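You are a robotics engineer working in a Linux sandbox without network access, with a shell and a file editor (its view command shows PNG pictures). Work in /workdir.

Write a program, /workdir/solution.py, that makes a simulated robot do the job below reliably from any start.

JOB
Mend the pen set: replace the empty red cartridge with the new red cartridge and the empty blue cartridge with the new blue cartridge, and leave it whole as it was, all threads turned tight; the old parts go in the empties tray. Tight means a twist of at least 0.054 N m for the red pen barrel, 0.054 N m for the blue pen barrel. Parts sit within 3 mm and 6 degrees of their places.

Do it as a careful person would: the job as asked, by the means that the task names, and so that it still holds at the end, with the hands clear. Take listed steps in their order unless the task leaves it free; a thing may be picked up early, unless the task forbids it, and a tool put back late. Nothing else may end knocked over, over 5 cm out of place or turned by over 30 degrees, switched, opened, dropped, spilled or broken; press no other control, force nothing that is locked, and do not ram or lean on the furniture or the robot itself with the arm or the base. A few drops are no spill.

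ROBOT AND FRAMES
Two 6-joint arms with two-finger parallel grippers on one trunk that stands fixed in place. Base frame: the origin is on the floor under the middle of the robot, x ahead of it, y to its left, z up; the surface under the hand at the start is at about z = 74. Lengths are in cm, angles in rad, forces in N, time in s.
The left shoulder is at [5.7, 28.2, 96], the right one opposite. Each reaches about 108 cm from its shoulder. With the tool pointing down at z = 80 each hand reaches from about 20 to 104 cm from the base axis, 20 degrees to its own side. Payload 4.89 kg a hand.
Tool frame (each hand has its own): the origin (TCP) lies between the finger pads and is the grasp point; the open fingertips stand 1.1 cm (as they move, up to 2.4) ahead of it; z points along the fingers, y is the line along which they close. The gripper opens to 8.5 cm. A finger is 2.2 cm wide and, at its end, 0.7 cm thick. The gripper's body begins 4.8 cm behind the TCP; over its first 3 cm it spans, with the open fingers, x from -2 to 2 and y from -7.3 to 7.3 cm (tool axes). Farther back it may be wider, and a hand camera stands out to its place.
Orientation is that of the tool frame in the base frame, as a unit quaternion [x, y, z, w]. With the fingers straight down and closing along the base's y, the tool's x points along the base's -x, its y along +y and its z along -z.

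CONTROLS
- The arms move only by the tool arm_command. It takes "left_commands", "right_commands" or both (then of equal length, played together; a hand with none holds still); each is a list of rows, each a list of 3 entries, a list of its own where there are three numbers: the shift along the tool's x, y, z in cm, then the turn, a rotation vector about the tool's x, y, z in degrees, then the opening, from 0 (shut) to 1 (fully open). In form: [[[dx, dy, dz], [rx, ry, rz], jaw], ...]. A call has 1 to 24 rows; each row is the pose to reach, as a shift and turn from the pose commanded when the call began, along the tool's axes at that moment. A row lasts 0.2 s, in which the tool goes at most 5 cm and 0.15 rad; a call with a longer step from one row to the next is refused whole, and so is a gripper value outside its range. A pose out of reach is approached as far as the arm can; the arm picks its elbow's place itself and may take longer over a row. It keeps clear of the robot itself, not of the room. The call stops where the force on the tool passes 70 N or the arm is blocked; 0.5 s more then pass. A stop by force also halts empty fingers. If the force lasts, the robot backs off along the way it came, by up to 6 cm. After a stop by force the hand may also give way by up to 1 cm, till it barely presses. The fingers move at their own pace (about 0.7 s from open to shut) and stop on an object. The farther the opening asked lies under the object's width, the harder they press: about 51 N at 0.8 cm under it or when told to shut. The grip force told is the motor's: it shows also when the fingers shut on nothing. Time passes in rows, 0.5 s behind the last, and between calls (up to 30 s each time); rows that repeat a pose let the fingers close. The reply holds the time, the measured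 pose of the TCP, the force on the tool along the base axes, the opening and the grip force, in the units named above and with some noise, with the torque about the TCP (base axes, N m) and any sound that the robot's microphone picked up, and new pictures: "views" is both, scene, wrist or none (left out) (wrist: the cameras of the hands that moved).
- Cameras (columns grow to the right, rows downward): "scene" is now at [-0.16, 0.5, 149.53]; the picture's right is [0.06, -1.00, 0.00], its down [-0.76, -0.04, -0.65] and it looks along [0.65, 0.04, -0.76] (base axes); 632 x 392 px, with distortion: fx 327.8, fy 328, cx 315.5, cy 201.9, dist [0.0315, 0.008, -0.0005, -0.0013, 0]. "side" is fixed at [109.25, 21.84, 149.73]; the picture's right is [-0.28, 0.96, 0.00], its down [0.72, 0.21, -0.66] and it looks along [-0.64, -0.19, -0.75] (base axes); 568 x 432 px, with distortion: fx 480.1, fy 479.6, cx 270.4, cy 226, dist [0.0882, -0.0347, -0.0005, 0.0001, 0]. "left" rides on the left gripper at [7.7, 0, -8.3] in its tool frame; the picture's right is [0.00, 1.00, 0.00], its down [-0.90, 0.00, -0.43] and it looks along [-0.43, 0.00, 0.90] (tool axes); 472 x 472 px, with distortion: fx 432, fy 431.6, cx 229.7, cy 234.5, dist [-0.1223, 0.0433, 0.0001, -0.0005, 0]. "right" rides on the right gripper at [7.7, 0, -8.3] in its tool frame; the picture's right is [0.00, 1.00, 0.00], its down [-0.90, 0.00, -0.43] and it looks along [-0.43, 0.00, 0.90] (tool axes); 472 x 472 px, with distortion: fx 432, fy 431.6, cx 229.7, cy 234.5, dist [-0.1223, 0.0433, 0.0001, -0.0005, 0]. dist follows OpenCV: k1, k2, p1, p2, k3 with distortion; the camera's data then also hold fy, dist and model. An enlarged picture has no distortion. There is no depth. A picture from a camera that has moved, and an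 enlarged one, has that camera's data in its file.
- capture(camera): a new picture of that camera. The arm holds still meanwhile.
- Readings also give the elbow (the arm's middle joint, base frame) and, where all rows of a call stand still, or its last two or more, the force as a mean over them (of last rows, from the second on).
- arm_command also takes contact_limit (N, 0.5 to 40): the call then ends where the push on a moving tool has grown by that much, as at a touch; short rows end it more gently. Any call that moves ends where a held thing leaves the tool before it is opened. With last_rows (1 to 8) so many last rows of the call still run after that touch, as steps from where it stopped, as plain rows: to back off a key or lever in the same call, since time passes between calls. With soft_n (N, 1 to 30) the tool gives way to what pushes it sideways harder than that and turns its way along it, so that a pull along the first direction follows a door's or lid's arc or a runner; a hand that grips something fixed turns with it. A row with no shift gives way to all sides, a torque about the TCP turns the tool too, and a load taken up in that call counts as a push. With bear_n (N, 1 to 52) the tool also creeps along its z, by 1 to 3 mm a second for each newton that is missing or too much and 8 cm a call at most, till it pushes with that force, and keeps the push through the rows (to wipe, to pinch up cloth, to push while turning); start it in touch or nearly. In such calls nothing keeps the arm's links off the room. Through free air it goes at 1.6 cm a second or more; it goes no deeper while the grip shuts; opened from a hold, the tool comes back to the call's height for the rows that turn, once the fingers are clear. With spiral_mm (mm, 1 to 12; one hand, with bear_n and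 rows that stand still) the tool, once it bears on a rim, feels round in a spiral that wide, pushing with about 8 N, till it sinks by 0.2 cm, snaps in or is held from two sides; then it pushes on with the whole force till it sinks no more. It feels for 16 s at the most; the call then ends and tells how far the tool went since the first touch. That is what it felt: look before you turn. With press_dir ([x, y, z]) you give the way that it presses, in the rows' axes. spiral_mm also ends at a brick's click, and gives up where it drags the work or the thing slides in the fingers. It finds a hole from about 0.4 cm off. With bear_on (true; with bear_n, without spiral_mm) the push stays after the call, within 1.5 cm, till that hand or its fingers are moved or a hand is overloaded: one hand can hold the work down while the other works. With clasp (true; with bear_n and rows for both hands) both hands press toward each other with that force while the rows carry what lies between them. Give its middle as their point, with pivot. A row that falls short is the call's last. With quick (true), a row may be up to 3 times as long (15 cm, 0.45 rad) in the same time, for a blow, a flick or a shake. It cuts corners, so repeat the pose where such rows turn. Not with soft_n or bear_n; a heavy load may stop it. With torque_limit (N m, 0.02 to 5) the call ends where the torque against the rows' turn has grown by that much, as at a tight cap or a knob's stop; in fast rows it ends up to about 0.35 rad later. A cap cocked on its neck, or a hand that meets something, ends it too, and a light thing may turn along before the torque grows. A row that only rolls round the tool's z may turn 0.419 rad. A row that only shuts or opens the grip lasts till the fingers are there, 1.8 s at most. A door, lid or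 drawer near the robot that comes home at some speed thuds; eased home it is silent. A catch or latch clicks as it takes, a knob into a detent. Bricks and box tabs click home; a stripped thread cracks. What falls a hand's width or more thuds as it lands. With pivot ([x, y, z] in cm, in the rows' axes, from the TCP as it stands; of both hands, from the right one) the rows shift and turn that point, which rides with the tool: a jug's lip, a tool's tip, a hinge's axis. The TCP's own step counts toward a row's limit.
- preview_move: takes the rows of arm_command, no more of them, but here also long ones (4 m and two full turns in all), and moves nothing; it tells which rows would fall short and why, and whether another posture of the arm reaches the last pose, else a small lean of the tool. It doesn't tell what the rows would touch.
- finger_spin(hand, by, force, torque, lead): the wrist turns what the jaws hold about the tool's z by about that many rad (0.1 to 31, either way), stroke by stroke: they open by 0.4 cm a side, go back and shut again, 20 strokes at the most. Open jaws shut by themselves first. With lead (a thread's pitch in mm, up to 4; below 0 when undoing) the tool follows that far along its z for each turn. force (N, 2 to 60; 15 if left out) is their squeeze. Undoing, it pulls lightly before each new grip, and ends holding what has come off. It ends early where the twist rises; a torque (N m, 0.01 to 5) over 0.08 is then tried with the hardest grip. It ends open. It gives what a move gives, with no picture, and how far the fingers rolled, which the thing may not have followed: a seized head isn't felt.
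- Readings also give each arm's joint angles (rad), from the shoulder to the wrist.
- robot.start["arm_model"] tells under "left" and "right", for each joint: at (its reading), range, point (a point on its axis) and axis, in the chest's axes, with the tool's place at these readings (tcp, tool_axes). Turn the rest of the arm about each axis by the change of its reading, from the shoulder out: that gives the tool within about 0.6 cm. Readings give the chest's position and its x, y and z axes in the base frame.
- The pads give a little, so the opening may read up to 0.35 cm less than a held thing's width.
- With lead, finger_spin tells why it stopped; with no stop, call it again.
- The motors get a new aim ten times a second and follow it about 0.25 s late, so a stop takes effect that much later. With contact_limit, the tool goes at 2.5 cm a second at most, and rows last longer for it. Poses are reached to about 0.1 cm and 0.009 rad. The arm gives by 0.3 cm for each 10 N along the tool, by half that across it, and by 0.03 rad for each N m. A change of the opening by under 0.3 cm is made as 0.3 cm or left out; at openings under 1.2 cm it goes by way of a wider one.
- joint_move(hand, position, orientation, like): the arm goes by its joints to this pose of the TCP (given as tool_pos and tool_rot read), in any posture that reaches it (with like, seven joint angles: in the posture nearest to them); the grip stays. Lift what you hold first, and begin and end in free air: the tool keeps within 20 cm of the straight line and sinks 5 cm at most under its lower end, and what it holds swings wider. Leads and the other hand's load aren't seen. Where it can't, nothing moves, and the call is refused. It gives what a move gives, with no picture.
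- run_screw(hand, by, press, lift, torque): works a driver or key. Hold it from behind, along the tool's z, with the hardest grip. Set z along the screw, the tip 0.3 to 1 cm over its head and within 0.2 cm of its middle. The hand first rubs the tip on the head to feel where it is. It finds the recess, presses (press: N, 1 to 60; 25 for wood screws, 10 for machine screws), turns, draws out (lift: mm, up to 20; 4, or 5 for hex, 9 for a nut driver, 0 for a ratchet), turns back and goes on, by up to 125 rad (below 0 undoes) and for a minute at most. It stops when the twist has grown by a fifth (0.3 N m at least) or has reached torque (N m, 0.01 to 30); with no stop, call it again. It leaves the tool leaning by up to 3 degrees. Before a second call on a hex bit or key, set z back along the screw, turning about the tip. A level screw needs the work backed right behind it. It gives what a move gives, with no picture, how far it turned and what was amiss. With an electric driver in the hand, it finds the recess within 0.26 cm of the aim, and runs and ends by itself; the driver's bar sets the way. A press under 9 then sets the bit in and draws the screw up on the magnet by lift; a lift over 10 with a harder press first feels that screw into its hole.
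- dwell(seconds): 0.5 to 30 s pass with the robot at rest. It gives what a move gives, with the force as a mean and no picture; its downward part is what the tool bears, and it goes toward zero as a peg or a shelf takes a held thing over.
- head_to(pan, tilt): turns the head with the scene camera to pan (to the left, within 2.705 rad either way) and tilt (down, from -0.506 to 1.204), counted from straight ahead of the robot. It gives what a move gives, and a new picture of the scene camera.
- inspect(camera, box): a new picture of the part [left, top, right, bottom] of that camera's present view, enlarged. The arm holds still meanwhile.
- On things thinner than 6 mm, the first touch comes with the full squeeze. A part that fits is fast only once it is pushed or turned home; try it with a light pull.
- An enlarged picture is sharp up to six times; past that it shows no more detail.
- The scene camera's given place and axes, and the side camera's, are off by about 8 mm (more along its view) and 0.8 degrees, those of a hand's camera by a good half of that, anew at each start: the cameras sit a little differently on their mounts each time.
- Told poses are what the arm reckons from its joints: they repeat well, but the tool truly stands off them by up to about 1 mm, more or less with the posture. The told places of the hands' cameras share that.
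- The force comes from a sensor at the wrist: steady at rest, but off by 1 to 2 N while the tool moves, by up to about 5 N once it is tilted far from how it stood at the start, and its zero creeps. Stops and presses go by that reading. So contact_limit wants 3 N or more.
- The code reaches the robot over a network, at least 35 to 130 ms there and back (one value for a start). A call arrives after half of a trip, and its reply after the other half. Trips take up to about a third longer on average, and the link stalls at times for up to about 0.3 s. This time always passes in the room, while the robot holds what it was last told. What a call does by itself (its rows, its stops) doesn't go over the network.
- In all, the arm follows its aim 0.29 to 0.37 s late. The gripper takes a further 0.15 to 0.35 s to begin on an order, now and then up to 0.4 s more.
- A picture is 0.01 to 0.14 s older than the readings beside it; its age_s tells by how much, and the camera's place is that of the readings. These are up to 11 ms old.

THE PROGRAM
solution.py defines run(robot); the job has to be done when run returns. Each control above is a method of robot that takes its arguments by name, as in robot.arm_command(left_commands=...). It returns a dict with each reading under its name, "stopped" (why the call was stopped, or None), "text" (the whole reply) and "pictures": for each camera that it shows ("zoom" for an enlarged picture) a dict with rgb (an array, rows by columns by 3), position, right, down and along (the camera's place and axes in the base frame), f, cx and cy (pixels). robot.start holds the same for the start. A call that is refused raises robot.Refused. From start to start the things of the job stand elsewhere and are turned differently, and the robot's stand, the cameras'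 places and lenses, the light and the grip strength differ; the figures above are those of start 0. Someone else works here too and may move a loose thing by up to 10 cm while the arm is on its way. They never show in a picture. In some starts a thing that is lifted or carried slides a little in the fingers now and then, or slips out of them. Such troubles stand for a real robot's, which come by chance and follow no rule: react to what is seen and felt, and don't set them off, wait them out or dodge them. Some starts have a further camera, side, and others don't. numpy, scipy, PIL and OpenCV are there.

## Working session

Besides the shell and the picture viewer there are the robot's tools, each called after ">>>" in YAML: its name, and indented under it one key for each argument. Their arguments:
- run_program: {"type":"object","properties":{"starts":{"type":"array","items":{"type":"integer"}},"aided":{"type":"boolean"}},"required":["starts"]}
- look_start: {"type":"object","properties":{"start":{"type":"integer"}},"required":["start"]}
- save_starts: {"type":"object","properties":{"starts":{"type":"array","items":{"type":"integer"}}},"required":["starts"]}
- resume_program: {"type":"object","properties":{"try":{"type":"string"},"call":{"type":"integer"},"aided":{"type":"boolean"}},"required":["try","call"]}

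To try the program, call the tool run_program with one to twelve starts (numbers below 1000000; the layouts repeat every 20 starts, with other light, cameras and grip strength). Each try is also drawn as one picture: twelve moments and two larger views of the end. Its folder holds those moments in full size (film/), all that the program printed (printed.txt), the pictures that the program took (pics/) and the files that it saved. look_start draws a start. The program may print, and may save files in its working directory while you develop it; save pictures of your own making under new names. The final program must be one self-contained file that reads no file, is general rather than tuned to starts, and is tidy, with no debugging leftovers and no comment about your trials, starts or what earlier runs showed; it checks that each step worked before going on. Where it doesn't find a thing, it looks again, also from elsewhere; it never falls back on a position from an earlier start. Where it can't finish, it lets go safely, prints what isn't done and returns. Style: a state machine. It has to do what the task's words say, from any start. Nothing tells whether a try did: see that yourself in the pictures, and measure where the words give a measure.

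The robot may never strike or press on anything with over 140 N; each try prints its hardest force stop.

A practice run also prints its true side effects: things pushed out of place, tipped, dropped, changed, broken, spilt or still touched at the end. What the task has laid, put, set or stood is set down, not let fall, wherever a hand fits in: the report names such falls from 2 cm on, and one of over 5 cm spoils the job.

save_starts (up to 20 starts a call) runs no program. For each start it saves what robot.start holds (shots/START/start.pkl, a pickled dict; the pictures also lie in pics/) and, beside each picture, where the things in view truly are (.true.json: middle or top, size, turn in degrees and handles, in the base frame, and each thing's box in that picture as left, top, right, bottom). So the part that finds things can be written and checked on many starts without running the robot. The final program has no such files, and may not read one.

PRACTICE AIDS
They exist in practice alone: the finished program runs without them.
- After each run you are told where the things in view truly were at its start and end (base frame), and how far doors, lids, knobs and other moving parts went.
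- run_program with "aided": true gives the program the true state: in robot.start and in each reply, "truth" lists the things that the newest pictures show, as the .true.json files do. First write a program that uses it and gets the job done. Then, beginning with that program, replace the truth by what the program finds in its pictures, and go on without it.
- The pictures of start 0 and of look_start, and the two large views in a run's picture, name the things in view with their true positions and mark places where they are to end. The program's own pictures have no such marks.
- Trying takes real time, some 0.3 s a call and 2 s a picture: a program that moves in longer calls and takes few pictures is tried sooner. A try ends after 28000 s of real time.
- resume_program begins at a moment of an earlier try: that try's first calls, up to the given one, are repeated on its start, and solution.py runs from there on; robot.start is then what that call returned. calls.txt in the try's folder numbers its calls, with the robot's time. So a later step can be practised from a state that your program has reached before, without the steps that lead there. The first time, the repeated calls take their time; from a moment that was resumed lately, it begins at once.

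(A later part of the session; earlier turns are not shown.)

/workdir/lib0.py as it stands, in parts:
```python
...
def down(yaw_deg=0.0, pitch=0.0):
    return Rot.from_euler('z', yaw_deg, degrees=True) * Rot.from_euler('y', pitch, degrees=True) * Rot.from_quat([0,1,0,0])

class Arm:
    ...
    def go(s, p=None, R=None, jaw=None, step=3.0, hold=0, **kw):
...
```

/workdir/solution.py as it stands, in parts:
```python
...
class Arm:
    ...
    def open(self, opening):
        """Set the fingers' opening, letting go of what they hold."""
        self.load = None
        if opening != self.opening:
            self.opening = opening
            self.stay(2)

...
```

>>> run_program:
  starts: [2000,2001,2002,2003,2004,2005,2006,2007,2008,2009,2010,2011]
  aided: false

```text
start 2000: the program ran to its end; ended at 601 s after 314 calls; force stops 0; side effects: none; picture: runs/028_start2000/film.png
truly, at the start (base frame, cm): pen stand middle [60.7, 5.0, 77.3], turned -93.0 degrees; red nib section middle [60.9, 9.2, 79.3], turned -93.0 degrees; red cartridge middle [61.3, -17.0, 77.1], turned -91.0 degrees; red pen barrel middle [60.9, 9.2, 84.2], turned -93.0 degrees; blue cartridge middle [65.8, -9.1, 77.1], turned -91.0 degrees; blue pen barrel middle [60.5, 0.8, 84.2], turned -93.0 degrees; empties tray top [59.6, 27.5, 75.2], turned -91.0 degrees; black cartridge middle [61.4, -13.0, 77.1], turned -91.0 degrees; green cartridge middle [61.4, -9.0, 77.1], turned -91.0 degrees; cartridge holder middle [63.6, -13.0, 75.6], turned -91.0 degrees; empties tray middle [59.6, 27.5, 76.0], turned -91.0 degrees; barrel rest middle [69.6, 27.4, 76.2], turned -91.0 degrees; teal work mat middle [62.8, 7.5, 74.4], turned -91.0 degrees; tester pen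 leaflet middle [89.7, 8.3, 87.3], turned -89.0 degrees
truly, at the end (base frame, cm): pen stand middle [60.8, 5.0, 77.3], turned -93.0 degrees; red nib section middle [61.0, 9.2, 79.3], turned -93.0 degrees; red pen barrel middle [61.0, 9.2, 84.2], turned 155.0 degrees; blue nib section middle [60.6, 0.8, 79.3], turned -93.0 degrees; blue pen barrel middle [60.6, 0.8, 84.2], turned 153.0 degrees; empty blue cartridge middle [59.4, 30.8, 75.6], turned 96.0 degrees; empties tray top [59.6, 27.5, 75.2], turned -91.0 degrees; black cartridge middle [61.5, -13.0, 77.1], turned -89.0 degrees; green cartridge middle [61.5, -9.1, 77.1], turned -89.0 degrees; cartridge holder middle [63.7, -13.0, 75.6], turned -89.0 degrees; empties tray middle [59.6, 27.5, 76.0], turned -91.0 degrees; mounting board middle [65.0, -63.0, 90.1], turned -90.0 degrees; barrel rest middle [69.6, 27.4, 76.2], turned -91.0 degrees
Both pens are mended.

start 2001: the program ran to its end; ended at 636 s after 323 calls; force stops 0; side effects: none; picture: runs/028_start2001/film.png
truly, at the start (base frame, cm): pen stand middle [61.3, -2.6, 77.3], turned -98.0 degrees; red nib section middle [61.9, 1.6, 79.3], turned -98.0 degrees; red cartridge middle [62.4, -26.2, 77.1], turned -90.0 degrees; red pen barrel middle [61.9, 1.6, 84.2], turned -98.0 degrees; blue nib section middle [60.6, -6.7, 79.3], turned -98.0 degrees; blue cartridge middle [66.8, -18.2, 77.1], turned -90.0 degrees; blue pen barrel middle [60.6, -6.7, 84.2], turned -98.0 degrees; empties tray top [60.1, 18.3, 75.2], turned -90.0 degrees; black cartridge middle [62.4, -22.2, 77.1], turned -90.0 degrees; green cartridge middle [62.4, -18.2, 77.1], turned -90.0 degrees; empties tray middle [60.1, 18.3, 76.0],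 turned -90.0 degrees; cartridge holder middle [64.6, -22.2, 75.6], turned -90.0 degrees; barrel rest middle [70.1, 18.3, 76.2], turned -90.0 degrees; teal work mat middle [63.6, -1.7, 74.4], turned -90.0 degrees
truly, at the end (base frame, cm): pen stand middle [61.5, -2.5, 77.3], turned -99.0 degrees; red nib section middle [62.2, 1.6, 79.3], turned -99.0 degrees; red cartridge middle [62.2, 1.6, 82.0], turned -89.0 degrees; red pen barrel middle [62.2, 1.6, 84.2], turned 140.0 degrees; blue nib section middle [60.8, -6.7, 79.3], turned -99.0 degrees; blue cartridge middle [60.9, -6.7, 82.0], turned -91.0 degrees; blue pen barrel middle [60.8, -6.7, 84.2], turned 147.0 degrees; empty red cartridge middle [59.4, 15.6, 75.6], turned 89.0 degrees; empty blue cartridge middle [61.3, 18.8, 75.6], turned -86.0 degrees; empties tray top [60.2, 18.3, 75.2], turned -90.0 degrees; black cartridge middle [62.5, -22.3, 77.1], turned -90.0 degrees; green cartridge middle [62.5, -18.3, 77.1], turned -90.0 degrees; cartridge holder middle [64.7, -22.3, 75.6], turned -90.0 degrees; empties tray middle [60.2, 18.3, 76.0], turned -90.0 degrees; mounting board middle [65.0, -73.0, 90.1], turned -90.0 degrees; barrel rest middle [70.2, 18.3, 76.2], turned -90.0 degrees
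Both pens are mended.

start 2002: the program ran to its end; ended at 604 s after 326 calls; force stops 0; side effects: none; picture: runs/028_start2002/film.png
truly, at the start (base frame, cm): pen stand middle [77.1, 1.2, 77.3], turned -108.0 degrees; red cartridge middle [77.4, -25.3, 77.1], turned -89.0 degrees; red pen barrel middle [78.5, 5.2, 84.2], turned -108.0 degrees; blue nib section middle [75.8, -2.8, 79.3], turned -108.0 degrees; blue cartridge middle [81.8, -17.3, 77.1], turned -89.0 degrees; blue pen barrel middle [75.8, -2.8, 84.2], turned -108.0 degrees; empties tray top [74.6, 19.2, 75.2], turned -89.0 degrees; empties tray middle [74.6, 19.2, 76.0], turned -89.0 degrees; barrel rest middle [84.6, 19.3, 76.2], turned -89.0 degrees; black cartridge middle [77.4, -21.3, 77.1], turned -89.0 degrees; green cartridge middle [77.4, -17.3, 77.1], turned -89.0 degrees; cartridge holder middle [79.6, -21.3, 75.6], turned -89.0 degrees; teal work mat middle [78.4, -0.8, 74.4], turned -89.0 degrees
truly, at the end (base frame, cm): pen stand middle [77.3, 1.2, 77.3], turned -109.0 degrees; red nib section middle [78.6, 5.2, 79.3], turned -109.0 degrees; red cartridge middle [78.6, 5.2, 82.0], turned -87.0 degrees; red pen barrel middle [78.6, 5.2, 84.2], turned 139.0 degrees; blue nib section middle [75.9, -2.8, 79.3], turned -109.0 degrees; blue cartridge middle [75.9, -2.8, 82.0], turned -94.0 degrees; blue pen barrel middle [75.9, -2.8, 84.2], turned 136.0 degrees; empty blue cartridge middle [75.1, 21.6, 75.6], turned -91.0 degrees; empties tray top [74.7, 19.2, 75.2], turned -89.0 degrees; black cartridge middle [77.3, -21.3, 77.1], turned -89.0 degrees; green cartridge middle [77.2, -17.3, 77.1], turned -89.0 degrees; cartridge holder middle [79.5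, -21.3, 75.6], turned -89.0 degrees; mounting board middle [80.0, -68.0, 90.1], turned -90.0 degrees; empties tray middle [74.7, 19.2, 76.0], turned -89.0 degrees; barrel rest middle [84.7, 19.3, 76.2], turned -89.0 degrees
Both pens are mended.

start 2003: the program ran to its end; ended at 613 s after 314 calls; force stops 0; side effects: none; picture: runs/028_start2003/film.png
truly, at the start (base frame, cm): pen stand middle [78.1, 5.3, 77.3], turned -101.0 degrees; red nib section middle [78.9, 9.4, 79.3], turned -101.0 degrees; red cartridge middle [71.9, -16.5, 77.1], turned -90.0 degrees; red pen barrel middle [78.9, 9.4, 84.2], turned -101.0 degrees; blue nib section middle [77.3, 1.2, 79.3], turned -101.0 degrees; blue cartridge middle [76.3, -8.5, 77.1], turned -90.0 degrees; blue pen barrel middle [77.3, 1.2, 84.2], turned -101.0 degrees; empties tray top [65.9, 6.4, 75.2], turned -95.0 degrees; empties tray middle [65.9, 6.4, 76.0], turned -95.0 degrees; black cartridge middle [71.9, -12.5, 77.1], turned -90.0 degrees; green cartridge middle [71.9, -8.5, 77.1], turned -90.0 degrees; teal work mat middle [73.0, 8.0, 74.4], turned -90.0 degrees; cartridge holder middle [74.1, -12.5, 75.6], turned -90.0 degrees; barrel rest middle [79.4, 28.0, 76.2], turned -90.0 degrees
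truly, at the end (base frame, cm): pen stand middle [78.5, 5.3, 77.3], turned -101.0 degrees; red nib section middle [79.3, 9.5, 79.3], turned -101.0 degrees; red cartridge middle [79.3, 9.5, 82.0], turned -90.0 degrees; red pen barrel middle [79.3, 9.5, 84.2], turned 145.0 degrees; blue nib section middle [77.7, 1.2, 79.3], turned -101.0 degrees; blue cartridge middle [77.7, 1.2, 82.0], turned -52.0 degrees; blue pen barrel middle [77.7, 1.2, 84.2], turned 145.0 degrees; empty red cartridge middle [66.1, 10.7, 75.6], turned 89.0 degrees; empties tray top [66.0, 6.4, 75.2], turned -95.0 degrees; black cartridge middle [72.1, -12.6, 77.1], turned -91.0 degrees; green cartridge middle [72.2, -8.6, 77.1], turned -91.0 degrees; cartridge holder middle [74.3, -12.7, 75.6], turned -91.0 degrees; mounting board middle [75.0, -63.0, 90.1], turned -90.0 degrees; barrel rest middle [79.5, 28.0, 76.2], turned -90.0 degrees
Both pens are mended.

start 2004: the program ran to its end; ended at 1115 s after 626 calls; force stops 0; side effects: none; picture: runs/028_start2004/film.png
truly, at the start (base frame, cm): pen stand middle [67.2, 7.5, 77.3], turned -77.0 degrees; red nib section middle [66.2, 11.6, 79.3], turned -77.0 degrees; red cartridge middle [67.3, -13.9, 77.1], turned -88.0 degrees; red pen barrel middle [66.2, 11.6, 84.2], turned -77.0 degrees; blue nib section middle [68.1, 3.5, 79.3], turned -77.0 degrees; blue cartridge middle [71.5, -5.7, 77.1], turned -88.0 degrees; blue pen barrel middle [68.1, 3.5, 84.2], turned -77.0 degrees; empties tray top [63.7, 30.6, 75.2], turned -88.0 degrees; black cartridge middle [67.2, -9.9, 77.1], turned -88.0 degrees; empties tray middle [63.7, 30.6, 76.0], turned -88.0 degrees; green cartridge middle [67.1, -5.9, 77.1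], turned -88.0 degrees; cartridge holder middle [69.4, -9.8, 75.6], turned -88.0 degrees; teal work mat middle [67.8, 10.7, 74.4], turned -88.0 degrees; barrel rest middle [73.7, 30.8, 76.2], turned -88.0 degrees
truly, at the end (base frame, cm): pen stand middle [67.2, 7.6, 77.3], turned -77.0 degrees; red nib section middle [64.4, 30.7, 76.0], turned -148.0 degrees; red cartridge middle [74.9, 18.8, 76.7], turned -77.0 degrees; red pen barrel middle [73.7, 33.9, 79.2], turned 170.0 degrees; blue nib section middle [68.2, 3.5, 79.3], turned -77.0 degrees; blue cartridge middle [71.5, -5.7, 77.1], turned -90.0 degrees; blue pen barrel middle [68.2, 3.5, 84.2], turned -77.0 degrees; empties tray top [63.7, 30.6, 75.2], turned -88.0 degrees; black cartridge middle [67.1, -9.7, 77.1], turned -90.0 degrees; green cartridge middle [67.1, -5.7, 77.1], turned -90.0 degrees; cartridge holder middle [69.3, -9.7, 75.6], turned -90.0 degrees; empties tray middle [63.7, 30.6, 76.0], turned -88.0 degrees; mounting board middle [70.0, -58.0, 90.1], turned -90.0 degrees; barrel rest middle [73.7, 30.9, 76.2], turned -88.0 degrees
DISCARD (empty red cartridge): the empty red cartridge met something on its way down
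TAKE (new red cartridge): the new red cartridge slipped from the fingers
INSERT (new red cartridge): the new red cartridge did not go into its place
INSERT (new red cartridge): the new red cartridge did not go into its place
INSERT (new red cartridge): the new red cartridge did not go into its place
INSERT (new red cartridge): the new red cartridge did not go into its place
INSERT (new red cartridge): the new red cartridge did not go into its place
INSERT (new red cartridge): the new red cartridge did not go into its place
INSERT (new red cartridge): the new red cartridge did not go into its place
INSERT (new red cartridge): the new red cartridge did not go into its place
INSERT (new red cartridge): the new red cartridge did not go into its place
INSERT (new red cartridge): the new red cartridge did not go into its place
Not done: the new red cartridge is not fitted; the red barrel is not screwed on; the empty blue cartridge is not in the tray; the new blue cartridge is not fitted

start 2005: the program ran to its end; ended at 635 s after 331 calls; force stops 0; side effects: none; picture: runs/028_start2005/film.png
truly, at the start (base frame, cm): pen stand middle [71.9, -9.0, 77.3], turned -104.0 degrees; red nib section middle [72.9, -4.9, 79.3], turned -104.0 degrees; red cartridge middle [66.7, -32.8, 77.1], turned -91.0 degrees; red pen barrel middle [72.9, -4.9, 84.2], turned -104.0 degrees; blue nib section middle [70.9, -13.1, 79.3], turned -104.0 degrees; blue cartridge middle [71.3, -24.9, 77.1], turned -91.0 degrees; blue pen barrel middle [70.9, -13.1, 84.2], turned -104.0 degrees; empties tray top [65.3, 11.7, 75.2], turned -91.0 degrees; empties tray middle [65.3, 11.7, 76.0], turned -91.0 degrees; barrel rest middle [75.3, 11.5, 76.2], turned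 -91.0 degrees; green cartridge middle [66.9, -24.8, 77.1], turned -91.0 degrees; black cartridge middle [66.8, -28.8, 77.1], turned -91.0 degrees; cartridge holder middle [69.0, -28.9, 75.6], turned -91.0 degrees; teal work mat middle [68.4, -8.4, 74.4], turned -91.0 degrees
truly, at the end (base frame, cm): pen stand middle [72.2, -9.0, 77.3], turned -104.0 degrees; red nib section middle [73.2, -4.9, 79.3], turned -104.0 degrees; red cartridge middle [73.2, -4.9, 82.0], turned -97.0 degrees; red pen barrel middle [73.2, -4.9, 84.2], turned 145.0 degrees; blue nib section middle [71.2, -13.1, 79.3], turned -104.0 degrees; blue cartridge middle [71.2, -13.1, 81.9], turned -91.0 degrees; blue pen barrel middle [71.2, -13.1, 84.2], turned 146.0 degrees; empty blue cartridge middle [66.1, 12.4, 75.6], turned 99.0 degrees; empties tray top [65.4, 11.7, 75.2], turned -91.0 degrees; black cartridge middle [67.1, -28.9, 77.1], turned -93.0 degrees; mounting board middle [70.0, -73.0, 90.1], turned -90.0 degrees; cartridge holder middle [69.3, -29.0, 75.6], turned -93.0 degrees; green cartridge middle [67.5, -24.9, 77.1], turned -92.0 degrees; empties tray middle [65.4, 11.7, 76.0], turned -91.0 degrees; barrel rest middle [75.5, 11.5, 76.2], turned -92.0 degrees
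Both pens are mended.

start 2006: the program ran to its end; ended at 623 s after 333 calls; force stops 0; side effects: none; picture: runs/028_start2006/film.png
truly, at the start (base frame, cm): pen stand middle [65.8, 4.5, 77.3], turned -110.0 degrees; red nib section middle [67.3, 8.5, 79.3], turned -110.0 degrees; red cartridge middle [66.0, -22.0, 77.1], turned -92.0 degrees; red pen barrel middle [67.3, 8.5, 84.2], turned -110.0 degrees; blue nib section middle [64.4, 0.6, 79.3], turned -110.0 degrees; blue cartridge middle [70.6, -14.2, 77.1], turned -92.0 degrees; blue pen barrel middle [64.4, 0.6, 84.2], turned -110.0 degrees; empties tray top [65.2, 22.5, 75.2], turned -92.0 degrees; empties tray middle [65.2, 22.5, 76.0], turned -92.0 degrees; barrel rest middle [75.2, 22.2, 76.2], turned -92.0 degrees; black cartridge middle [66.1, -18.0, 77.1], turned -92.0 degrees; green cartridge middle [66.2, -14.0, 77.1], turned -92.0 degrees; cartridge holder middle [68.3, -18.1, 75.6], turned -92.0 degrees; teal work mat middle [68.0, 2.4, 74.4], turned -92.0 degrees
truly, at the end (base frame, cm): pen stand middle [66.0, 4.7, 77.3], turned -110.0 degrees; red nib section middle [67.4, 8.6, 79.3], turned -110.0 degrees; red cartridge middle [67.4, 8.6, 81.9], turned -92.0 degrees; red pen barrel middle [67.4, 8.6, 84.2], turned 138.0 degrees; blue nib section middle [64.5, 0.7, 79.3], turned -110.0 degrees; blue cartridge middle [64.5, 0.7, 82.0], turned -92.0 degrees; blue pen barrel middle [64.5, 0.7, 84.2], turned 142.0 degrees; empty blue cartridge middle [65.8, 21.5, 75.6], turned -96.0 degrees; empties tray top [65.2, 22.5, 75.2], turned -92.0 degrees; black cartridge middle [66.2, -17.9, 77.1], turned -91.0 degrees; cartridge holder middle [68.4, -17.9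, 75.6], turned -91.0 degrees; green cartridge middle [66.3, -13.9, 77.1], turned -91.0 degrees; empties tray middle [65.2, 22.5, 76.0], turned -92.0 degrees; mounting board middle [70.0, -68.0, 90.1], turned -90.0 degrees; barrel rest middle [75.2, 22.2, 76.2], turned -92.0 degrees
Both pens are mended.

start 2007: the program ran to its end; ended at 641 s after 329 calls; force stops 0; side effects: none; picture: runs/028_start2007/film.png
truly, at the start (base frame, cm): pen stand middle [71.9, 0.6, 77.3], turned -92.0 degrees; red nib section middle [72.0, 4.8, 79.3], turned -92.0 degrees; red cartridge middle [66.9, -21.1, 77.1], turned -89.0 degrees; red pen barrel middle [72.0, 4.8, 84.2], turned -92.0 degrees; blue nib section middle [71.7, -3.6, 79.3], turned -92.0 degrees; blue cartridge middle [71.2, -13.0, 77.1], turned -89.0 degrees; blue pen barrel middle [71.7, -3.6, 84.2], turned -92.0 degrees; empties tray top [63.9, 23.4, 75.2], turned -89.0 degrees; empties tray middle [63.9, 23.4, 76.0], turned -89.0 degrees; barrel rest middle [73.9, 23.5, 76.2], turned -89.0 degrees; teal work mat middle [67.7, 3.4, 74.4], turned -89.0 degrees; black cartridge middle [66.8, -17.1, 77.1], turned -89.0 degrees; tester pen leaflet middle [93.8, 3.4, 87.3], turned -89.0 degrees; green cartridge middle [66.8, -13.1, 77.1], turned -89.0 degrees; cartridge holder middle [69.0, -17.0, 75.6], turned -89.0 degrees
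truly, at the end (base frame, cm): pen stand middle [72.1, 0.5, 77.3], turned -92.0 degrees; red nib section middle [72.2, 4.7, 79.3], turned -92.0 degrees; red cartridge middle [72.2, 4.7, 82.0], turned -87.0 degrees; red pen barrel middle [72.2, 4.7, 84.2], turned 150.0 degrees; blue nib section middle [71.9, -3.7, 79.3], turned -92.0 degrees; blue cartridge middle [71.9, -3.7, 81.9], turned -88.0 degrees; blue pen barrel middle [71.9, -3.7, 84.2], turned 156.0 degrees; empty blue cartridge middle [64.0, 23.9, 75.6], turned 73.0 degrees; empties tray top [64.0, 23.4, 75.2], turned -89.0 degrees; black cartridge middle [66.8, -17.3, 77.1], turned -90.0 degrees; green cartridge middle [66.8, -13.4, 77.1], turned -90.0 degrees; cartridge holder middle [69.0, -17.3, 75.6], turned -90.0 degrees; mounting board middle [70.0, -63.0, 90.1], turned -90.0 degrees; empties tray middle [64.0, 23.4, 76.0], turned -89.0 degrees; barrel rest middle [74.0, 23.6, 76.2], turned -89.0 degrees
Both pens are mended.

start 2008: the program ran to its end; ended at 681 s after 360 calls; force stops 0; side effects: none; picture: runs/028_start2008/film.png
truly, at the start (base frame, cm): pen stand middle [68.8, 11.1, 77.3], turned -90.0 degrees; red nib section middle [68.8, 15.3, 79.3], turned -90.0 degrees; red cartridge middle [62.7, -16.6, 77.1], turned -89.0 degrees; red pen barrel middle [68.8, 15.3, 84.2], turned -90.0 degrees; blue nib section middle [68.8, 6.9, 79.3], turned -90.0 degrees; blue cartridge middle [67.0, -8.5, 77.1], turned -89.0 degrees; blue pen barrel middle [68.8, 6.9, 84.2], turned -90.0 degrees; empties tray top [56.7, 6.7, 75.2], turned -166.0 degrees; black cartridge middle [62.6, -12.6, 77.1], turned -89.0 degrees; green cartridge middle [62.6, -8.6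, 77.1], turned -89.0 degrees; cartridge holder middle [64.8, -12.5, 75.6], turned -89.0 degrees; barrel rest middle [69.8, 28.0, 76.2], turned -89.0 degrees; empties tray middle [56.7, 6.7, 76.0], turned -166.0 degrees; teal work mat middle [63.6, 8.0, 74.4], turned -89.0 degrees; tester pen leaflet middle [90.3, 12.9, 87.3], turned -89.0 degrees; mounting board middle [65.0, -58.0, 90.1], turned -90.0 degrees
truly, at the end (base frame, cm): pen stand middle [69.0, 11.2, 77.3], turned -91.0 degrees; red nib section middle [69.1, 15.4, 79.3], turned -91.0 degrees; red cartridge middle [69.1, 15.4, 82.0], turned -90.0 degrees; red pen barrel middle [69.1, 15.4, 84.2], turned 154.0 degrees; blue nib section middle [69.0, 7.0, 79.3], turned -91.0 degrees; blue cartridge middle [69.0, 7.0, 82.0], turned -89.0 degrees; blue pen barrel middle [69.0, 7.0, 84.2], turned 155.0 degrees; empty blue cartridge middle [59.7, 7.5, 75.6], turned -165.0 degrees; empties tray top [56.8, 6.7, 75.2], turned -166.0 degrees; black cartridge middle [62.8, -12.6, 77.1], turned -89.0 degrees; green cartridge middle [62.7, -8.6, 77.1], turned -89.0 degrees; cartridge holder middle [65.0, -12.5, 75.6], turned -89.0 degrees; mounting board middle [65.0, -58.0, 90.1], turned -90.0 degrees; barrel rest middle [70.0, 28.1, 76.2], turned -90.0 degrees
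TAKE (red barrel): the red barrel slid in the fingers
Both pens are mended.

start 2009: the program ran to its end; ended at 696 s after 374 calls; force stops 0; side effects: none; picture: runs/028_start2009/film.png
truly, at the start (base frame, cm): pen stand middle [70.4, -3.1, 77.3], turned -144.0 degrees; red nib section middle [73.8, -0.6, 79.3], turned -144.0 degrees; red cartridge middle [70.6, -24.5, 77.1], turned -92.0 degrees; red pen barrel middle [73.8, -0.6, 84.2], turned -144.0 degrees; blue nib section middle [67.0, -5.5, 79.3], turned -144.0 degrees; blue cartridge middle [75.2, -16.6, 77.1], turned -92.0 degrees; blue pen barrel middle [67.0, -5.5, 84.2], turned -144.0 degrees; empties tray top [69.4, 20.1, 75.2], turned -92.0 degrees; mounting board middle [75.0, -68.0, 90.1], turned -90.0 degrees; empties tray middle [69.4, 20.1, 76.0], turned -92.0 degrees; black cartridge middle [70.7, -20.5, 77.1], turned -92.0 degrees; cartridge holder middle [72.9, -20.5, 75.6], turned -92.0 degrees; barrel rest middle [79.4, 19.8, 76.2], turned -92.0 degrees; green cartridge middle [70.8, -16.5, 77.1], turned -92.0 degrees; glue tin middle [95.0, -68.0, 90.9], turned -180.0 degrees; teal work mat middle [72.4, 0.0, 74.4], turned -92.0 degrees
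truly, at the end (base frame, cm): pen stand middle [70.5, -3.2, 77.3], turned -144.0 degrees; red nib section middle [73.9, -0.7, 79.3], turned -144.0 degrees; red cartridge middle [73.9, -0.7, 81.9], turned -94.0 degrees; red pen barrel middle [73.9, -0.7, 84.2], turned -116.0 degrees; blue nib section middle [67.1, -5.6, 79.3], turned -144.0 degrees; blue cartridge middle [67.0, -5.6, 82.0], turned -95.0 degrees; blue pen barrel middle [67.1, -5.6, 84.2], turned 104.0 degrees; empties tray top [69.5, 20.1, 75.2], turned -92.0 degrees; black cartridge middle [70.6, -20.5, 77.1], turned -91.0 degrees; green cartridge middle [70.7, -16.5, 77.1], turned -91.0 degrees; cartridge holder middle [72.8, -20.6, 75.6], turned -91.0 degrees; empties tray middle [69.5, 20.1, 76.0], turned -92.0 degrees; mounting board middle [75.0, -68.0, 90.1], turned -90.0 degrees; barrel rest middle [79.5, 19.8, 76.2], turned -92.0 degrees
CALIBRATE (left): the pens' flanges were not seen from enough sides
Both pens are mended.

start 2010: the program ran to its end; ended at 544 s after 313 calls; force stops 0; side effects: none; picture: runs/028_start2010/film.png
truly, at the start (base frame, cm): pen stand middle [66.2, -13.1, 77.3], turned -102.0 degrees; red nib section middle [67.1, -9.0, 79.3], turned -102.0 degrees; red cartridge middle [61.1, -38.2, 77.1], turned -91.0 degrees; red pen barrel middle [67.1, -9.0, 84.2], turned -102.0 degrees; blue nib section middle [65.3, -17.2, 79.3], turned -102.0 degrees; blue cartridge middle [65.7, -30.3, 77.1], turned -91.0 degrees; blue pen barrel middle [65.3, -17.2, 84.2], turned -102.0 degrees; empties tray top [59.8, 6.4, 75.2], turned -91.0 degrees; black cartridge middle [61.2, -34.2, 77.1], turned -91.0 degrees; green cartridge middle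 [61.3, -30.2, 77.1], turned -91.0 degrees; cartridge holder middle [63.4, -34.2, 75.6], turned -91.0 degrees; empties tray middle [59.8, 6.4, 76.0], turned -91.0 degrees; barrel rest middle [69.8, 6.1, 76.2], turned -91.0 degrees; teal work mat middle [62.9, -13.7, 74.4], turned -91.0 degrees
truly, at the end (base frame, cm): pen stand middle [66.5, -13.2, 77.3], turned -102.0 degrees; red nib section middle [67.3, -9.0, 79.3], turned -102.0 degrees; red cartridge middle [67.3, -9.0, 82.0], turned -120.0 degrees; red pen barrel middle [67.3, -9.0, 84.2], turned 147.0 degrees; blue nib section middle [54.3, -5.9, 76.8], turned 2.0 degrees; blue cartridge middle [65.8, -30.3, 77.1], turned -91.0 degrees; blue pen barrel middle [69.9, 9.1, 79.2], turned 145.0 degrees; empty red cartridge middle [59.0, 6.0, 75.6], turned -92.0 degrees; empty blue cartridge middle [54.4, -5.9, 79.6], turned 2.0 degrees; empties tray top [60.0, 6.3, 75.2], turned -91.0 degrees; black cartridge middle [61.3, -34.2, 77.1], turned -91.0 degrees; mounting board middle [65.0, -78.0, 90.1], turned -90.0 degrees; cartridge holder middle [63.5, -34.3, 75.6], turned -91.0 degrees; green cartridge middle [61.4, -30.3, 77.1], turned -91.0 degrees; empties tray middle [60.0, 6.3, 76.0], turned -91.0 degrees; barrel rest middle [69.9, 6.1, 76.2], turned -91.0 degrees
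DISCARD (empty blue cartridge): the empty blue cartridge met something on its way down
DISCARD (empty blue cartridge): the empty blue cartridge met something on its way down
DISCARD (empty blue cartridge): the empty blue cartridge met something on its way down
DISCARD (empty blue cartridge): the empty blue cartridge met something on its way down
DISCARD (empty blue cartridge): the empty blue cartridge met something on its way down
DISCARD (empty blue cartridge): the empty blue cartridge met something on its way down
DISCARD (empty blue cartridge): the empty blue cartridge met something on its way down
DISCARD (empty blue cartridge): the empty blue cartridge met something on its way down
DISCARD (empty blue cartridge): the empty blue cartridge met something on its way down
DISCARD (empty blue cartridge): the empty blue cartridge met something on its way down
Not done: the empty blue cartridge is not in the tray; the new blue cartridge is not fitted; the blue barrel is not screwed on

start 2011: the program ran to its end; ended at 602 s after 325 calls; force stops 0; side effects: none; picture: runs/028_start2011/film.png
truly, at the start (base frame, cm): pen stand middle [63.8, 8.6, 77.3], turned -79.0 degrees; red nib section middle [63.0, 12.7, 79.3], turned -79.0 degrees; red cartridge middle [65.7, -18.4, 77.1], turned -90.0 degrees; red pen barrel middle [63.0, 12.7, 84.2], turned -79.0 degrees; blue nib section middle [64.6, 4.5, 79.3], turned -79.0 degrees; blue cartridge middle [70.1, -10.4, 77.1], turned -90.0 degrees; blue pen barrel middle [64.6, 4.5, 84.2], turned -79.0 degrees; empties tray top [63.5, 26.1, 75.2], turned -90.0 degrees; black cartridge middle [65.7, -14.4, 77.1], turned -90.0 degrees; green cartridge middle [65.7, -10.4, 77.1], turned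 -90.0 degrees; cartridge holder middle [67.9, -14.4, 75.6], turned -90.0 degrees; empties tray middle [63.5, 26.1, 76.0], turned -90.0 degrees; barrel rest middle [73.5, 26.1, 76.2], turned -90.0 degrees; teal work mat middle [66.9, 6.1, 74.4], turned -90.0 degrees; mounting board middle [70.0, -58.0, 90.1], turned -90.0 degrees
truly, at the end (base frame, cm): pen stand middle [64.0, 8.8, 77.3], turned -79.0 degrees; red nib section middle [63.2, 12.9, 79.3], turned -79.0 degrees; red cartridge middle [63.2, 12.9, 82.0], turned -90.0 degrees; red pen barrel middle [63.2, 12.9, 84.2], turned 173.0 degrees; blue nib section middle [64.8, 4.7, 79.3], turned -79.0 degrees; blue pen barrel middle [64.8, 4.7, 84.2], turned 167.0 degrees; empties tray top [63.6, 26.2, 75.2], turned -90.0 degrees; black cartridge middle [65.8, -14.3, 77.1], turned -90.0 degrees; mounting board middle [70.0, -58.0, 90.1], turned -90.0 degrees; green cartridge middle [65.8, -10.3, 77.1], turned -90.0 degrees; cartridge holder middle [68.0, -14.3, 75.6], turned -90.0 degrees; empties tray middle [63.6, 26.2, 76.0], turned -90.0 degrees; barrel rest middle [73.6, 26.2, 76.2], turned -90.0 degrees
Both pens are mended.
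```

```bash
cd /workdir; head -c 600 runs/028_start2004/calls.txt; echo; wc -l runs/028_start2004/calls.txt; sed -n 60,92p runs/028_start2004/calls.txt | cut -c1-220; ls runs/028_start2004/pics | head -40
```

```text
1 0.1 s capture
2 2.1 s arm_command
3 5.1 s arm_command
4 5.2 s capture
5 9.7 s arm_command
6 9.8 s capture
7 15.2 s arm_command
8 15.3 s capture
9 19.7 s arm_command
10 19.8 s capture
11 24.4 s arm_command
12 27.2 s arm_command
13 27.3 s capture
14 31.9 s arm_command
15 32.0 s capture
16 36.5 s arm_command
17 36.6 s capture
18 41.0 s arm_command
19 41.1 s capture
20 45.6 s arm_command
21 48.8 s arm_command
22 48.9 s capture
23 51.1 s arm_command
24 52.1 s arm_command
25 55.3 s arm_command
26 57.7 s arm_command
27 59.5 s arm_command
28 63.2 s arm_command
29 65.0 s arm_command
30 68.9 s arm_com
626 runs/028_start2004/calls.txt
60 126.2 s arm_command
61 128.7 s arm_command
62 129.7 s arm_command
63 132.3 s arm_command
64 134.3 s arm_command
65 139.0 s arm_command
66 139.1 s capture
67 140.9 s arm_command
68 142.1 s arm_command
69 144.1 s arm_command
70 145.9 s arm_command
71 147.3 s arm_command
72 151.7 s arm_command
73 153.1 s arm_command
74 154.8 s arm_command
75 156.4 s arm_command
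76 159.2 s arm_command
77 160.2 s arm_command
78 165.3 s arm_command
79 166.3 s arm_command
80 166.4 s capture
81 168.0 s arm_command
82 170.0 s arm_command
83 171.0 s arm_command
84 173.7 s arm_command
85 173.8 s capture
86 175.6 s arm_command
87 180.1 s arm_command
88 181.6 s arm_command
89 184.0 s arm_command
90 185.6 s arm_command
91 185.7 s capture
92 188.6 s arm_command
000_left.json
000_left.png
000_right.json
000_right.png
000_scene.json
000_scene.png
000_side.json
000_side.png
001_scene.json
001_scene.png
004_left.json
004_left.png
007_left.json
007_left.png
010_left.json
010_left.png
012_left.json
012_left.png
016_right.json
016_right.png
019_right.json
019_right.png
021_right.json
021_right.png
024_right.json
024_right.png
028_left.json
028_left.png
068_left.json
068_left.png
077_left.json
077_left.png
086_right.json
086_right.png
103_right.json
103_right.png
108_right.json
108_right.png
116_right.json
116_right.png
```

View /workdir/runs/028_start2010/film.png

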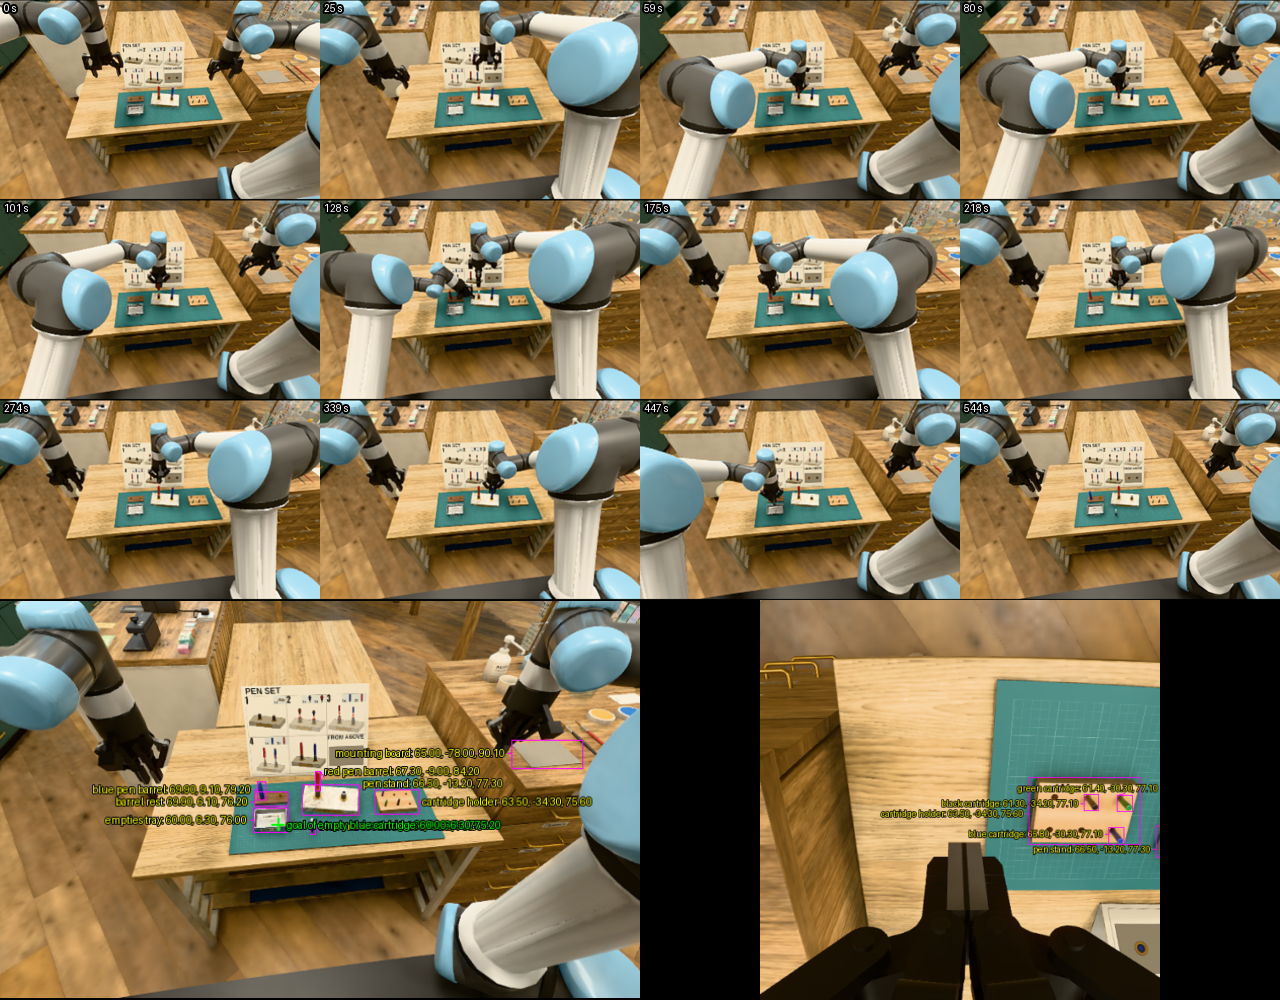

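```bash
cd /workdir && cat mont.py | head -20; ls runs/028_start2010/pics | grep png | tr '\n' ' '; ls v | head -80 | tr '\n' ' '
```

```text
import sys
from PIL import Image, ImageDraw
out, cols = sys.argv[1], int(sys.argv[2]); fs = sys.argv[3:]
ims=[Image.open(f).convert('RGB') for f in fs]
w=max(i.width for i in ims); h=max(i.height for i in ims)
W=Image.new('RGB',(w*cols,h*((len(ims)+cols-1)//cols)))
for k,i in enumerate(ims):
    d=ImageDraw.Draw(i); d.text((2,2),fs[k].split('/')[-1],fill=(255,255,0))
    W.paste(i,((k%cols)*w,(k//cols)*h))
W.save(out)
000_left.png 000_right.png 000_scene.png 000_side.png 001_scene.png 004_left.png 007_left.png 009_left.png 012_left.png 016_right.png 018_right.png 021_right.png 023_right.png 027_left.png 068_left.png 077_left.png 087_right.png 105_right.png 114_right.png 116_right.png 131_right.png 140_right.png 157_left.png 170_left.png 181_right.png 210_right.png 242_right.png 249_right.png 257_left.png 272_left.png 279_left.png 288_left.png 296_left.png 305_left.png 313_left.png 321_left.png 330_left.png 338_left.png 347_left.png a.png b.png drop.png emp.png grip.png hand9.png known_021.pkl m.png m2.png sc_a.png scenes0.png scenes1.png 
```

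```bash
cd /workdir && python3 - <<'EOF'
from PIL import Image
import subprocess
P='runs/028_start2010/pics/'
ims=[Image.open(P+f).convert('RGB') for f in ('242_right.png','249_right.png','257_left.png','272_left.png')]+[Image.open('runs/028_start2004/pics/'+f).convert('RGB') for f in ('116_right.png','103_right.png')]
W=Image.new('RGB',(472*3,472*2))
for k,i in enumerate(ims): W.paste(i,((k%3)*472,(k//3)*472))
W.save('v/nib1.png')
EOF
ls runs/028_start2004/pics | grep png | tr '\n' ' ' | cut -c1-700; grep -l -i leaflet -r runs/*/solution.py | head -3; ls runs | head -20 | tr '\n' ' '; ls runs/001*/pics runs/002*/pics | head -40 | tr '\n' ' '
```

```text
000_left.png 000_right.png 000_scene.png 000_side.png 001_scene.png 004_left.png 007_left.png 010_left.png 012_left.png 016_right.png 019_right.png 021_right.png 024_right.png 028_left.png 068_left.png 077_left.png 086_right.png 103_right.png 108_right.png 116_right.png 118_right.png 133_right.png 135_right.png 138_right.png 140_right.png 142_right.png 144_right.png 147_right.png 149_right.png 150_zoom.png 152_right.png 153_zoom.png 155_right.png 156_zoom.png 159_right.png 160_zoom.png 162_right.png 163_zoom.png 177_right.png 194_left.png 197_left.png 199_left.png 201_left.png 203_left.png 205_left.png 208_left.png 210_left.png 212_left.png 213_zoom.png 215_left.png 216_zoom.png 218_left.png
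runs/018_start0/solution.py
runs/020_start18/solution.py
runs/020_start8/solution.py
002_start0 003_start0 004_start0 005_start0 006_start0 007_start0 007_start1 007_start9 008_start0 008_start1 008_start9 009_start0 010_start0 011_start0 012_start0 013_start0 013_start1 013_start10 013_start11 013_start2 runs/002_start0/pics: 000_left.json 000_left.png 000_right.json 000_right.png 000_scene.json 000_scene.png 000_side.json 000_side.png 001_zoom.json 001_zoom.png 002_zoom.json 002_zoom.png 003_zoom.json 003_zoom.png 004_zoom.json 004_zoom.png 005_zoom.json 005_zoom.png 006_right.json 006_right.png 007_zoom.json 007_zoom.png 008_right.json 008_right.png 009_zoom.json 009_zoom.png 012_left.json 012_left.png 013_zoom.json 013_zoom.png 014_left.json 014_left.png 016_left.json 016_left.png 017_left.json 017_left.png 018_zoom.json 018_zoom.png ls: cannot access 'runs/001*/pics': No such file or directory
```

View /workdir/v/nib1.png

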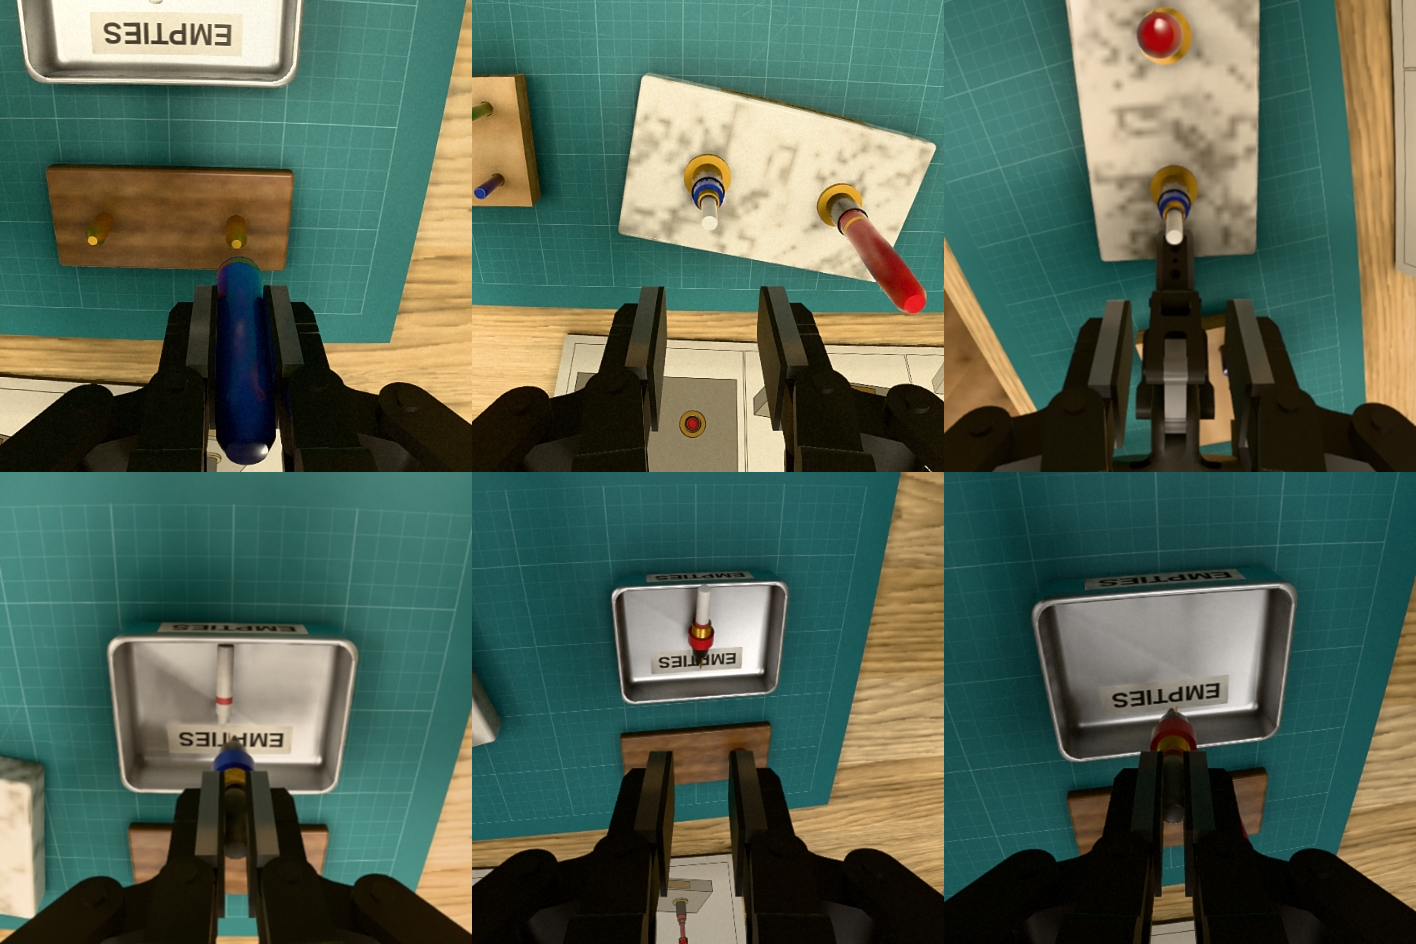

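```bash
cd /workdir; grep -n "CFG = {}" runs/025_start1/solution.py; sed -n '/^CFG = {}/,/^# =====/p' runs/025_start1/solution.py | head -60; cat lib0.py | head -60; sed -n 52,60p runs/028_start2004/calls.txt
```

```text
import numpy as np, cv2, pickle
from scipy.spatial.transform import Rotation as Rot
from PIL import Image

def down(yaw_deg=0.0, pitch=0.0):
    return Rot.from_euler('z', yaw_deg, degrees=True) * Rot.from_euler('y', pitch, degrees=True) * Rot.from_quat([0,1,0,0])

class Arm:
    def __init__(s, robot, hand):
        s.r, s.h = robot, hand
        s.last = robot.start
        s.p = np.array(robot.start[hand+'_tool_pos'], float)
        s.R = Rot.from_quat(robot.start[hand+'_tool_rot'])
        s.jaw = min(1.0, robot.start[hand+'_grip_width']/8.5)
    def sync(s):
        s.p = np.array(s.last[s.h+'_tool_pos'], float); s.R = Rot.from_quat(s.last[s.h+'_tool_rot'])
    def go(s, p=None, R=None, jaw=None, step=3.0, hold=0, **kw):
        p = s.p if p is None else np.array(p, float)
        R = s.R if R is None else R
        jaw = s.jaw if jaw is None else jaw
        while True:
            d = s.R.inv().apply(p - s.p); rv = (s.R.inv()*R).as_rotvec()
            n = max(1, int(np.ceil(max(np.linalg.norm(d)/step, np.linalg.norm(rv)/0.14))))
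            m = min(n, 24-hold)
            rows = [[list(d*(i+1)/n), list(np.degrees(rv)*(i+1)/n), jaw] for i in range(m)]
            if m == n: rows += [rows[-1]]*hold
            s.last = s.r.arm_command(**{s.h+'_commands': rows}, **kw)
            s.p = s.p + s.R.apply(d*m/n); s.R = s.R*Rot.from_rotvec(rv*m/n); s.jaw = jaw
            if s.last['stopped']:
                s.sync(); break
            if m == n: break
        return s.last
def show(tag, r, h):
    print(tag, 't', r['t'], r[h+'_tool_pos'], r[h+'_tool_rot'], 'F', r[h+'_wrist_force'], 'T', r[h+'_wrist_torque'], 'w', r[h+'_grip_width'], r[h+'_finger_force'], 'stop', r['stopped'])
def truth(r):
    return {t['name']: t for t in r['truth'] if 'centre' in t} if isinstance(r['truth'], list) else r['truth']
import time
def tr(r, *names):
    for t in r['truth']:
        if any(n in t['name'] for n in names): print('   ', t)
def brief(r, h='left'):
    o = 'right' if h=='left' else 'left'
    return ' | '.join(l for l in r['text'].split('\n') if not l.startswith((o,'chest','head',h+'_elbow',h+'_joint')))
def mini(tag, r, h):
    extra = {k:v for k,v in r.items() if k not in ('text','pictures','truth','t','stopped') and not k.startswith(('left','right','chest','head','stopped'))}
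    print(tag, 't', r['t'], r[h+'_tool_pos'], 'F', r[h+'_wrist_force'], r.get(h+'_mean force',''), 'T', r[h+'_wrist_torque'], 'w', r[h+'_grip_width'], r[h+'_finger_force'], (r['stopped'] or '')[:90], extra or '')
def tr(r, *names):
    for t in r['truth']:
        if t['name'] in names and 'centre' in t: print('   ', t['name'], t['centre'], 'yaw', t['yaw'], 'tilt', t['tilt'], t['foot_top_z'])
52 112.6 s capture
53 113.6 s arm_command
54 115.2 s arm_command
55 119.2 s arm_command
56 120.8 s arm_command
57 122.0 s arm_command
58 124.2 s arm_command
59 124.3 s capture
60 126.2 s arm_command
```

```bash
cd /workdir && cp solution.py final_028.py && cat lib0.py > solution.py && cat >> solution.py <<'EOF'
def run(robot):
    L=open('log.txt','w')
    def log(*a): print(*a,file=L,flush=True)
    R=Arm(robot,'right'); R.jaw=0.0
    A=Arm(robot,'left'); A.jaw=0.0
    p0=R.p.copy(); R0=R.R
    def st(tag,r,h='right'):
        log(tag,r[h+'_tool_pos'],r.get(h+'_mean force'),'T',r[h+'_wrist_torque'],'w',r[h+'_grip_width'],r[h+'_finger_force'],r.get('heard') or '',r['stopped'] or '')
    def truth(cam):
        r=robot.capture(camera=cam)
        for t in r['truth']:
            if 'centre' in t and any(k in t['name'] for k in('red nib','empty red','pen stand')): log('   ',t['name'],t['centre'],t['yaw'],t['tilt'],t.get('foot_top_z'),t.get('size'))
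    def pull():
        for k in range(40):
            r=R.go(R.p+(0,0,0.06),hold=3); st('up',r)
            if r.get('heard'): break
        st('up',R.go(R.p+(0,0,0.3),hold=3))
    def push():
        for k in range(50):
            r=R.go(R.p-(0,0,0.1),hold=3); st('dn',r)
            if r.get('heard') or r['right_mean force'][2]>30: break
        R.go(p0,hold=3)
    truth('side'); pull(); truth('side'); push(); truth('side')
    for a in (10,20,30,40,20,0):
        st('tw%d'%a,R.go(R=Rot.from_euler('z',a,degrees=True)*R0,hold=3))
    truth('side'); pull(); truth('side'); push(); truth('side')
    R.go(jaw=0.3,hold=2); R.go(p0+(0,0,12)); R.go(p0+(-5,-35,20))
    A.go(A.p+(0,0,2)); A.go(A.p+(0,4,8))
    c=np.array([66.2,11.6,0])
    # left hand leaning out toward +y, closing along x
    def rot(lean): return Rot.from_rotvec([-lean,0,0])*down(90)
    A.go(c+(0,8,95),down(0),jaw=1.0); A.go(R=down(90)); A.go(R=rot(0.9)); A.go(c+(0,6,85))
    r=robot.capture(camera='left'); robot.inspect(camera='left',box=[150,100,330,330])
    A.go(c+(0,8,95)); A.go(R=down(90)); A.go(R=down(0)); A.go(R=down(-90)); A.go(R=Rot.from_rotvec([-0.8,0,0])*down(-90)); A.go(c+(0,7,88))
    r=robot.capture(camera='left'); robot.inspect(camera='left',box=[150,100,330,330])
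EOF
python3 -m py_compile solution.py
```

```text
(no output)
```

>>> resume_program:
  try: "028_start2004"
  call: 71
  aided: true

```text
start 2004: the program ran to its end; ended at 355 s after 134 calls; force stops 0; side effects: none; picture: runs/029_start2004/film.png
truly, at the start (base frame, cm): pen stand middle [67.2, 7.5, 77.3], turned -77.0 degrees; red nib section middle [66.2, 11.6, 79.3], turned -77.0 degrees; red cartridge middle [67.3, -13.9, 77.1], turned -88.0 degrees; red pen barrel middle [66.2, 11.6, 84.2], turned -77.0 degrees; blue nib section middle [68.1, 3.5, 79.3], turned -77.0 degrees; blue cartridge middle [71.5, -5.7, 77.1], turned -88.0 degrees; blue pen barrel middle [68.1, 3.5, 84.2], turned -77.0 degrees; empties tray top [63.7, 30.6, 75.2], turned -88.0 degrees; black cartridge middle [67.2, -9.9, 77.1], turned -88.0 degrees; empties tray middle [63.7, 30.6, 76.0], turned -88.0 degrees; green cartridge middle [67.1, -5.9, 77.1], turned -88.0 degrees; cartridge holder middle [69.4, -9.8, 75.6], turned -88.0 degrees; teal work mat middle [67.8, 10.7, 74.4], turned -88.0 degrees; barrel rest middle [73.7, 30.8, 76.2], turned -88.0 degrees
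truly, at the end (base frame, cm): pen stand middle [67.2, 7.6, 77.3], turned -78.0 degrees; red nib section middle [66.3, 11.7, 79.3], turned -78.0 degrees; red cartridge middle [67.3, -13.8, 77.1], turned -88.0 degrees; red pen barrel middle [73.7, 33.9, 79.2], turned 170.0 degrees; blue nib section middle [68.1, 3.5, 79.3], turned -78.0 degrees; blue cartridge middle [71.5, -5.7, 77.1], turned -88.0 degrees; blue pen barrel middle [68.1, 3.5, 84.2], turned -78.0 degrees; empty red cartridge middle [66.3, 11.7, 82.0], turned -78.0 degrees; empties tray top [63.7, 30.6, 75.2], turned -88.0 degrees; teal work mat middle [67.8, 10.7, 74.4], turned -88.0 degrees; empties tray middle [63.7, 30.6, 76.0], turned -88.0 degrees; barrel rest middle [73.7, 30.9, 76.2], turned -88.0 degrees; green cartridge middle [67.1, -5.9, 77.1], turned -88.0 degrees; tester pen leaflet middle [95.7, 13.8, 87.3], turned -92.0 degrees; black cartridge middle [67.2, -9.8, 77.1], turned -88.0 degrees; cartridge holder middle [69.4, -9.8, 75.6], turned -88.0 degrees
```

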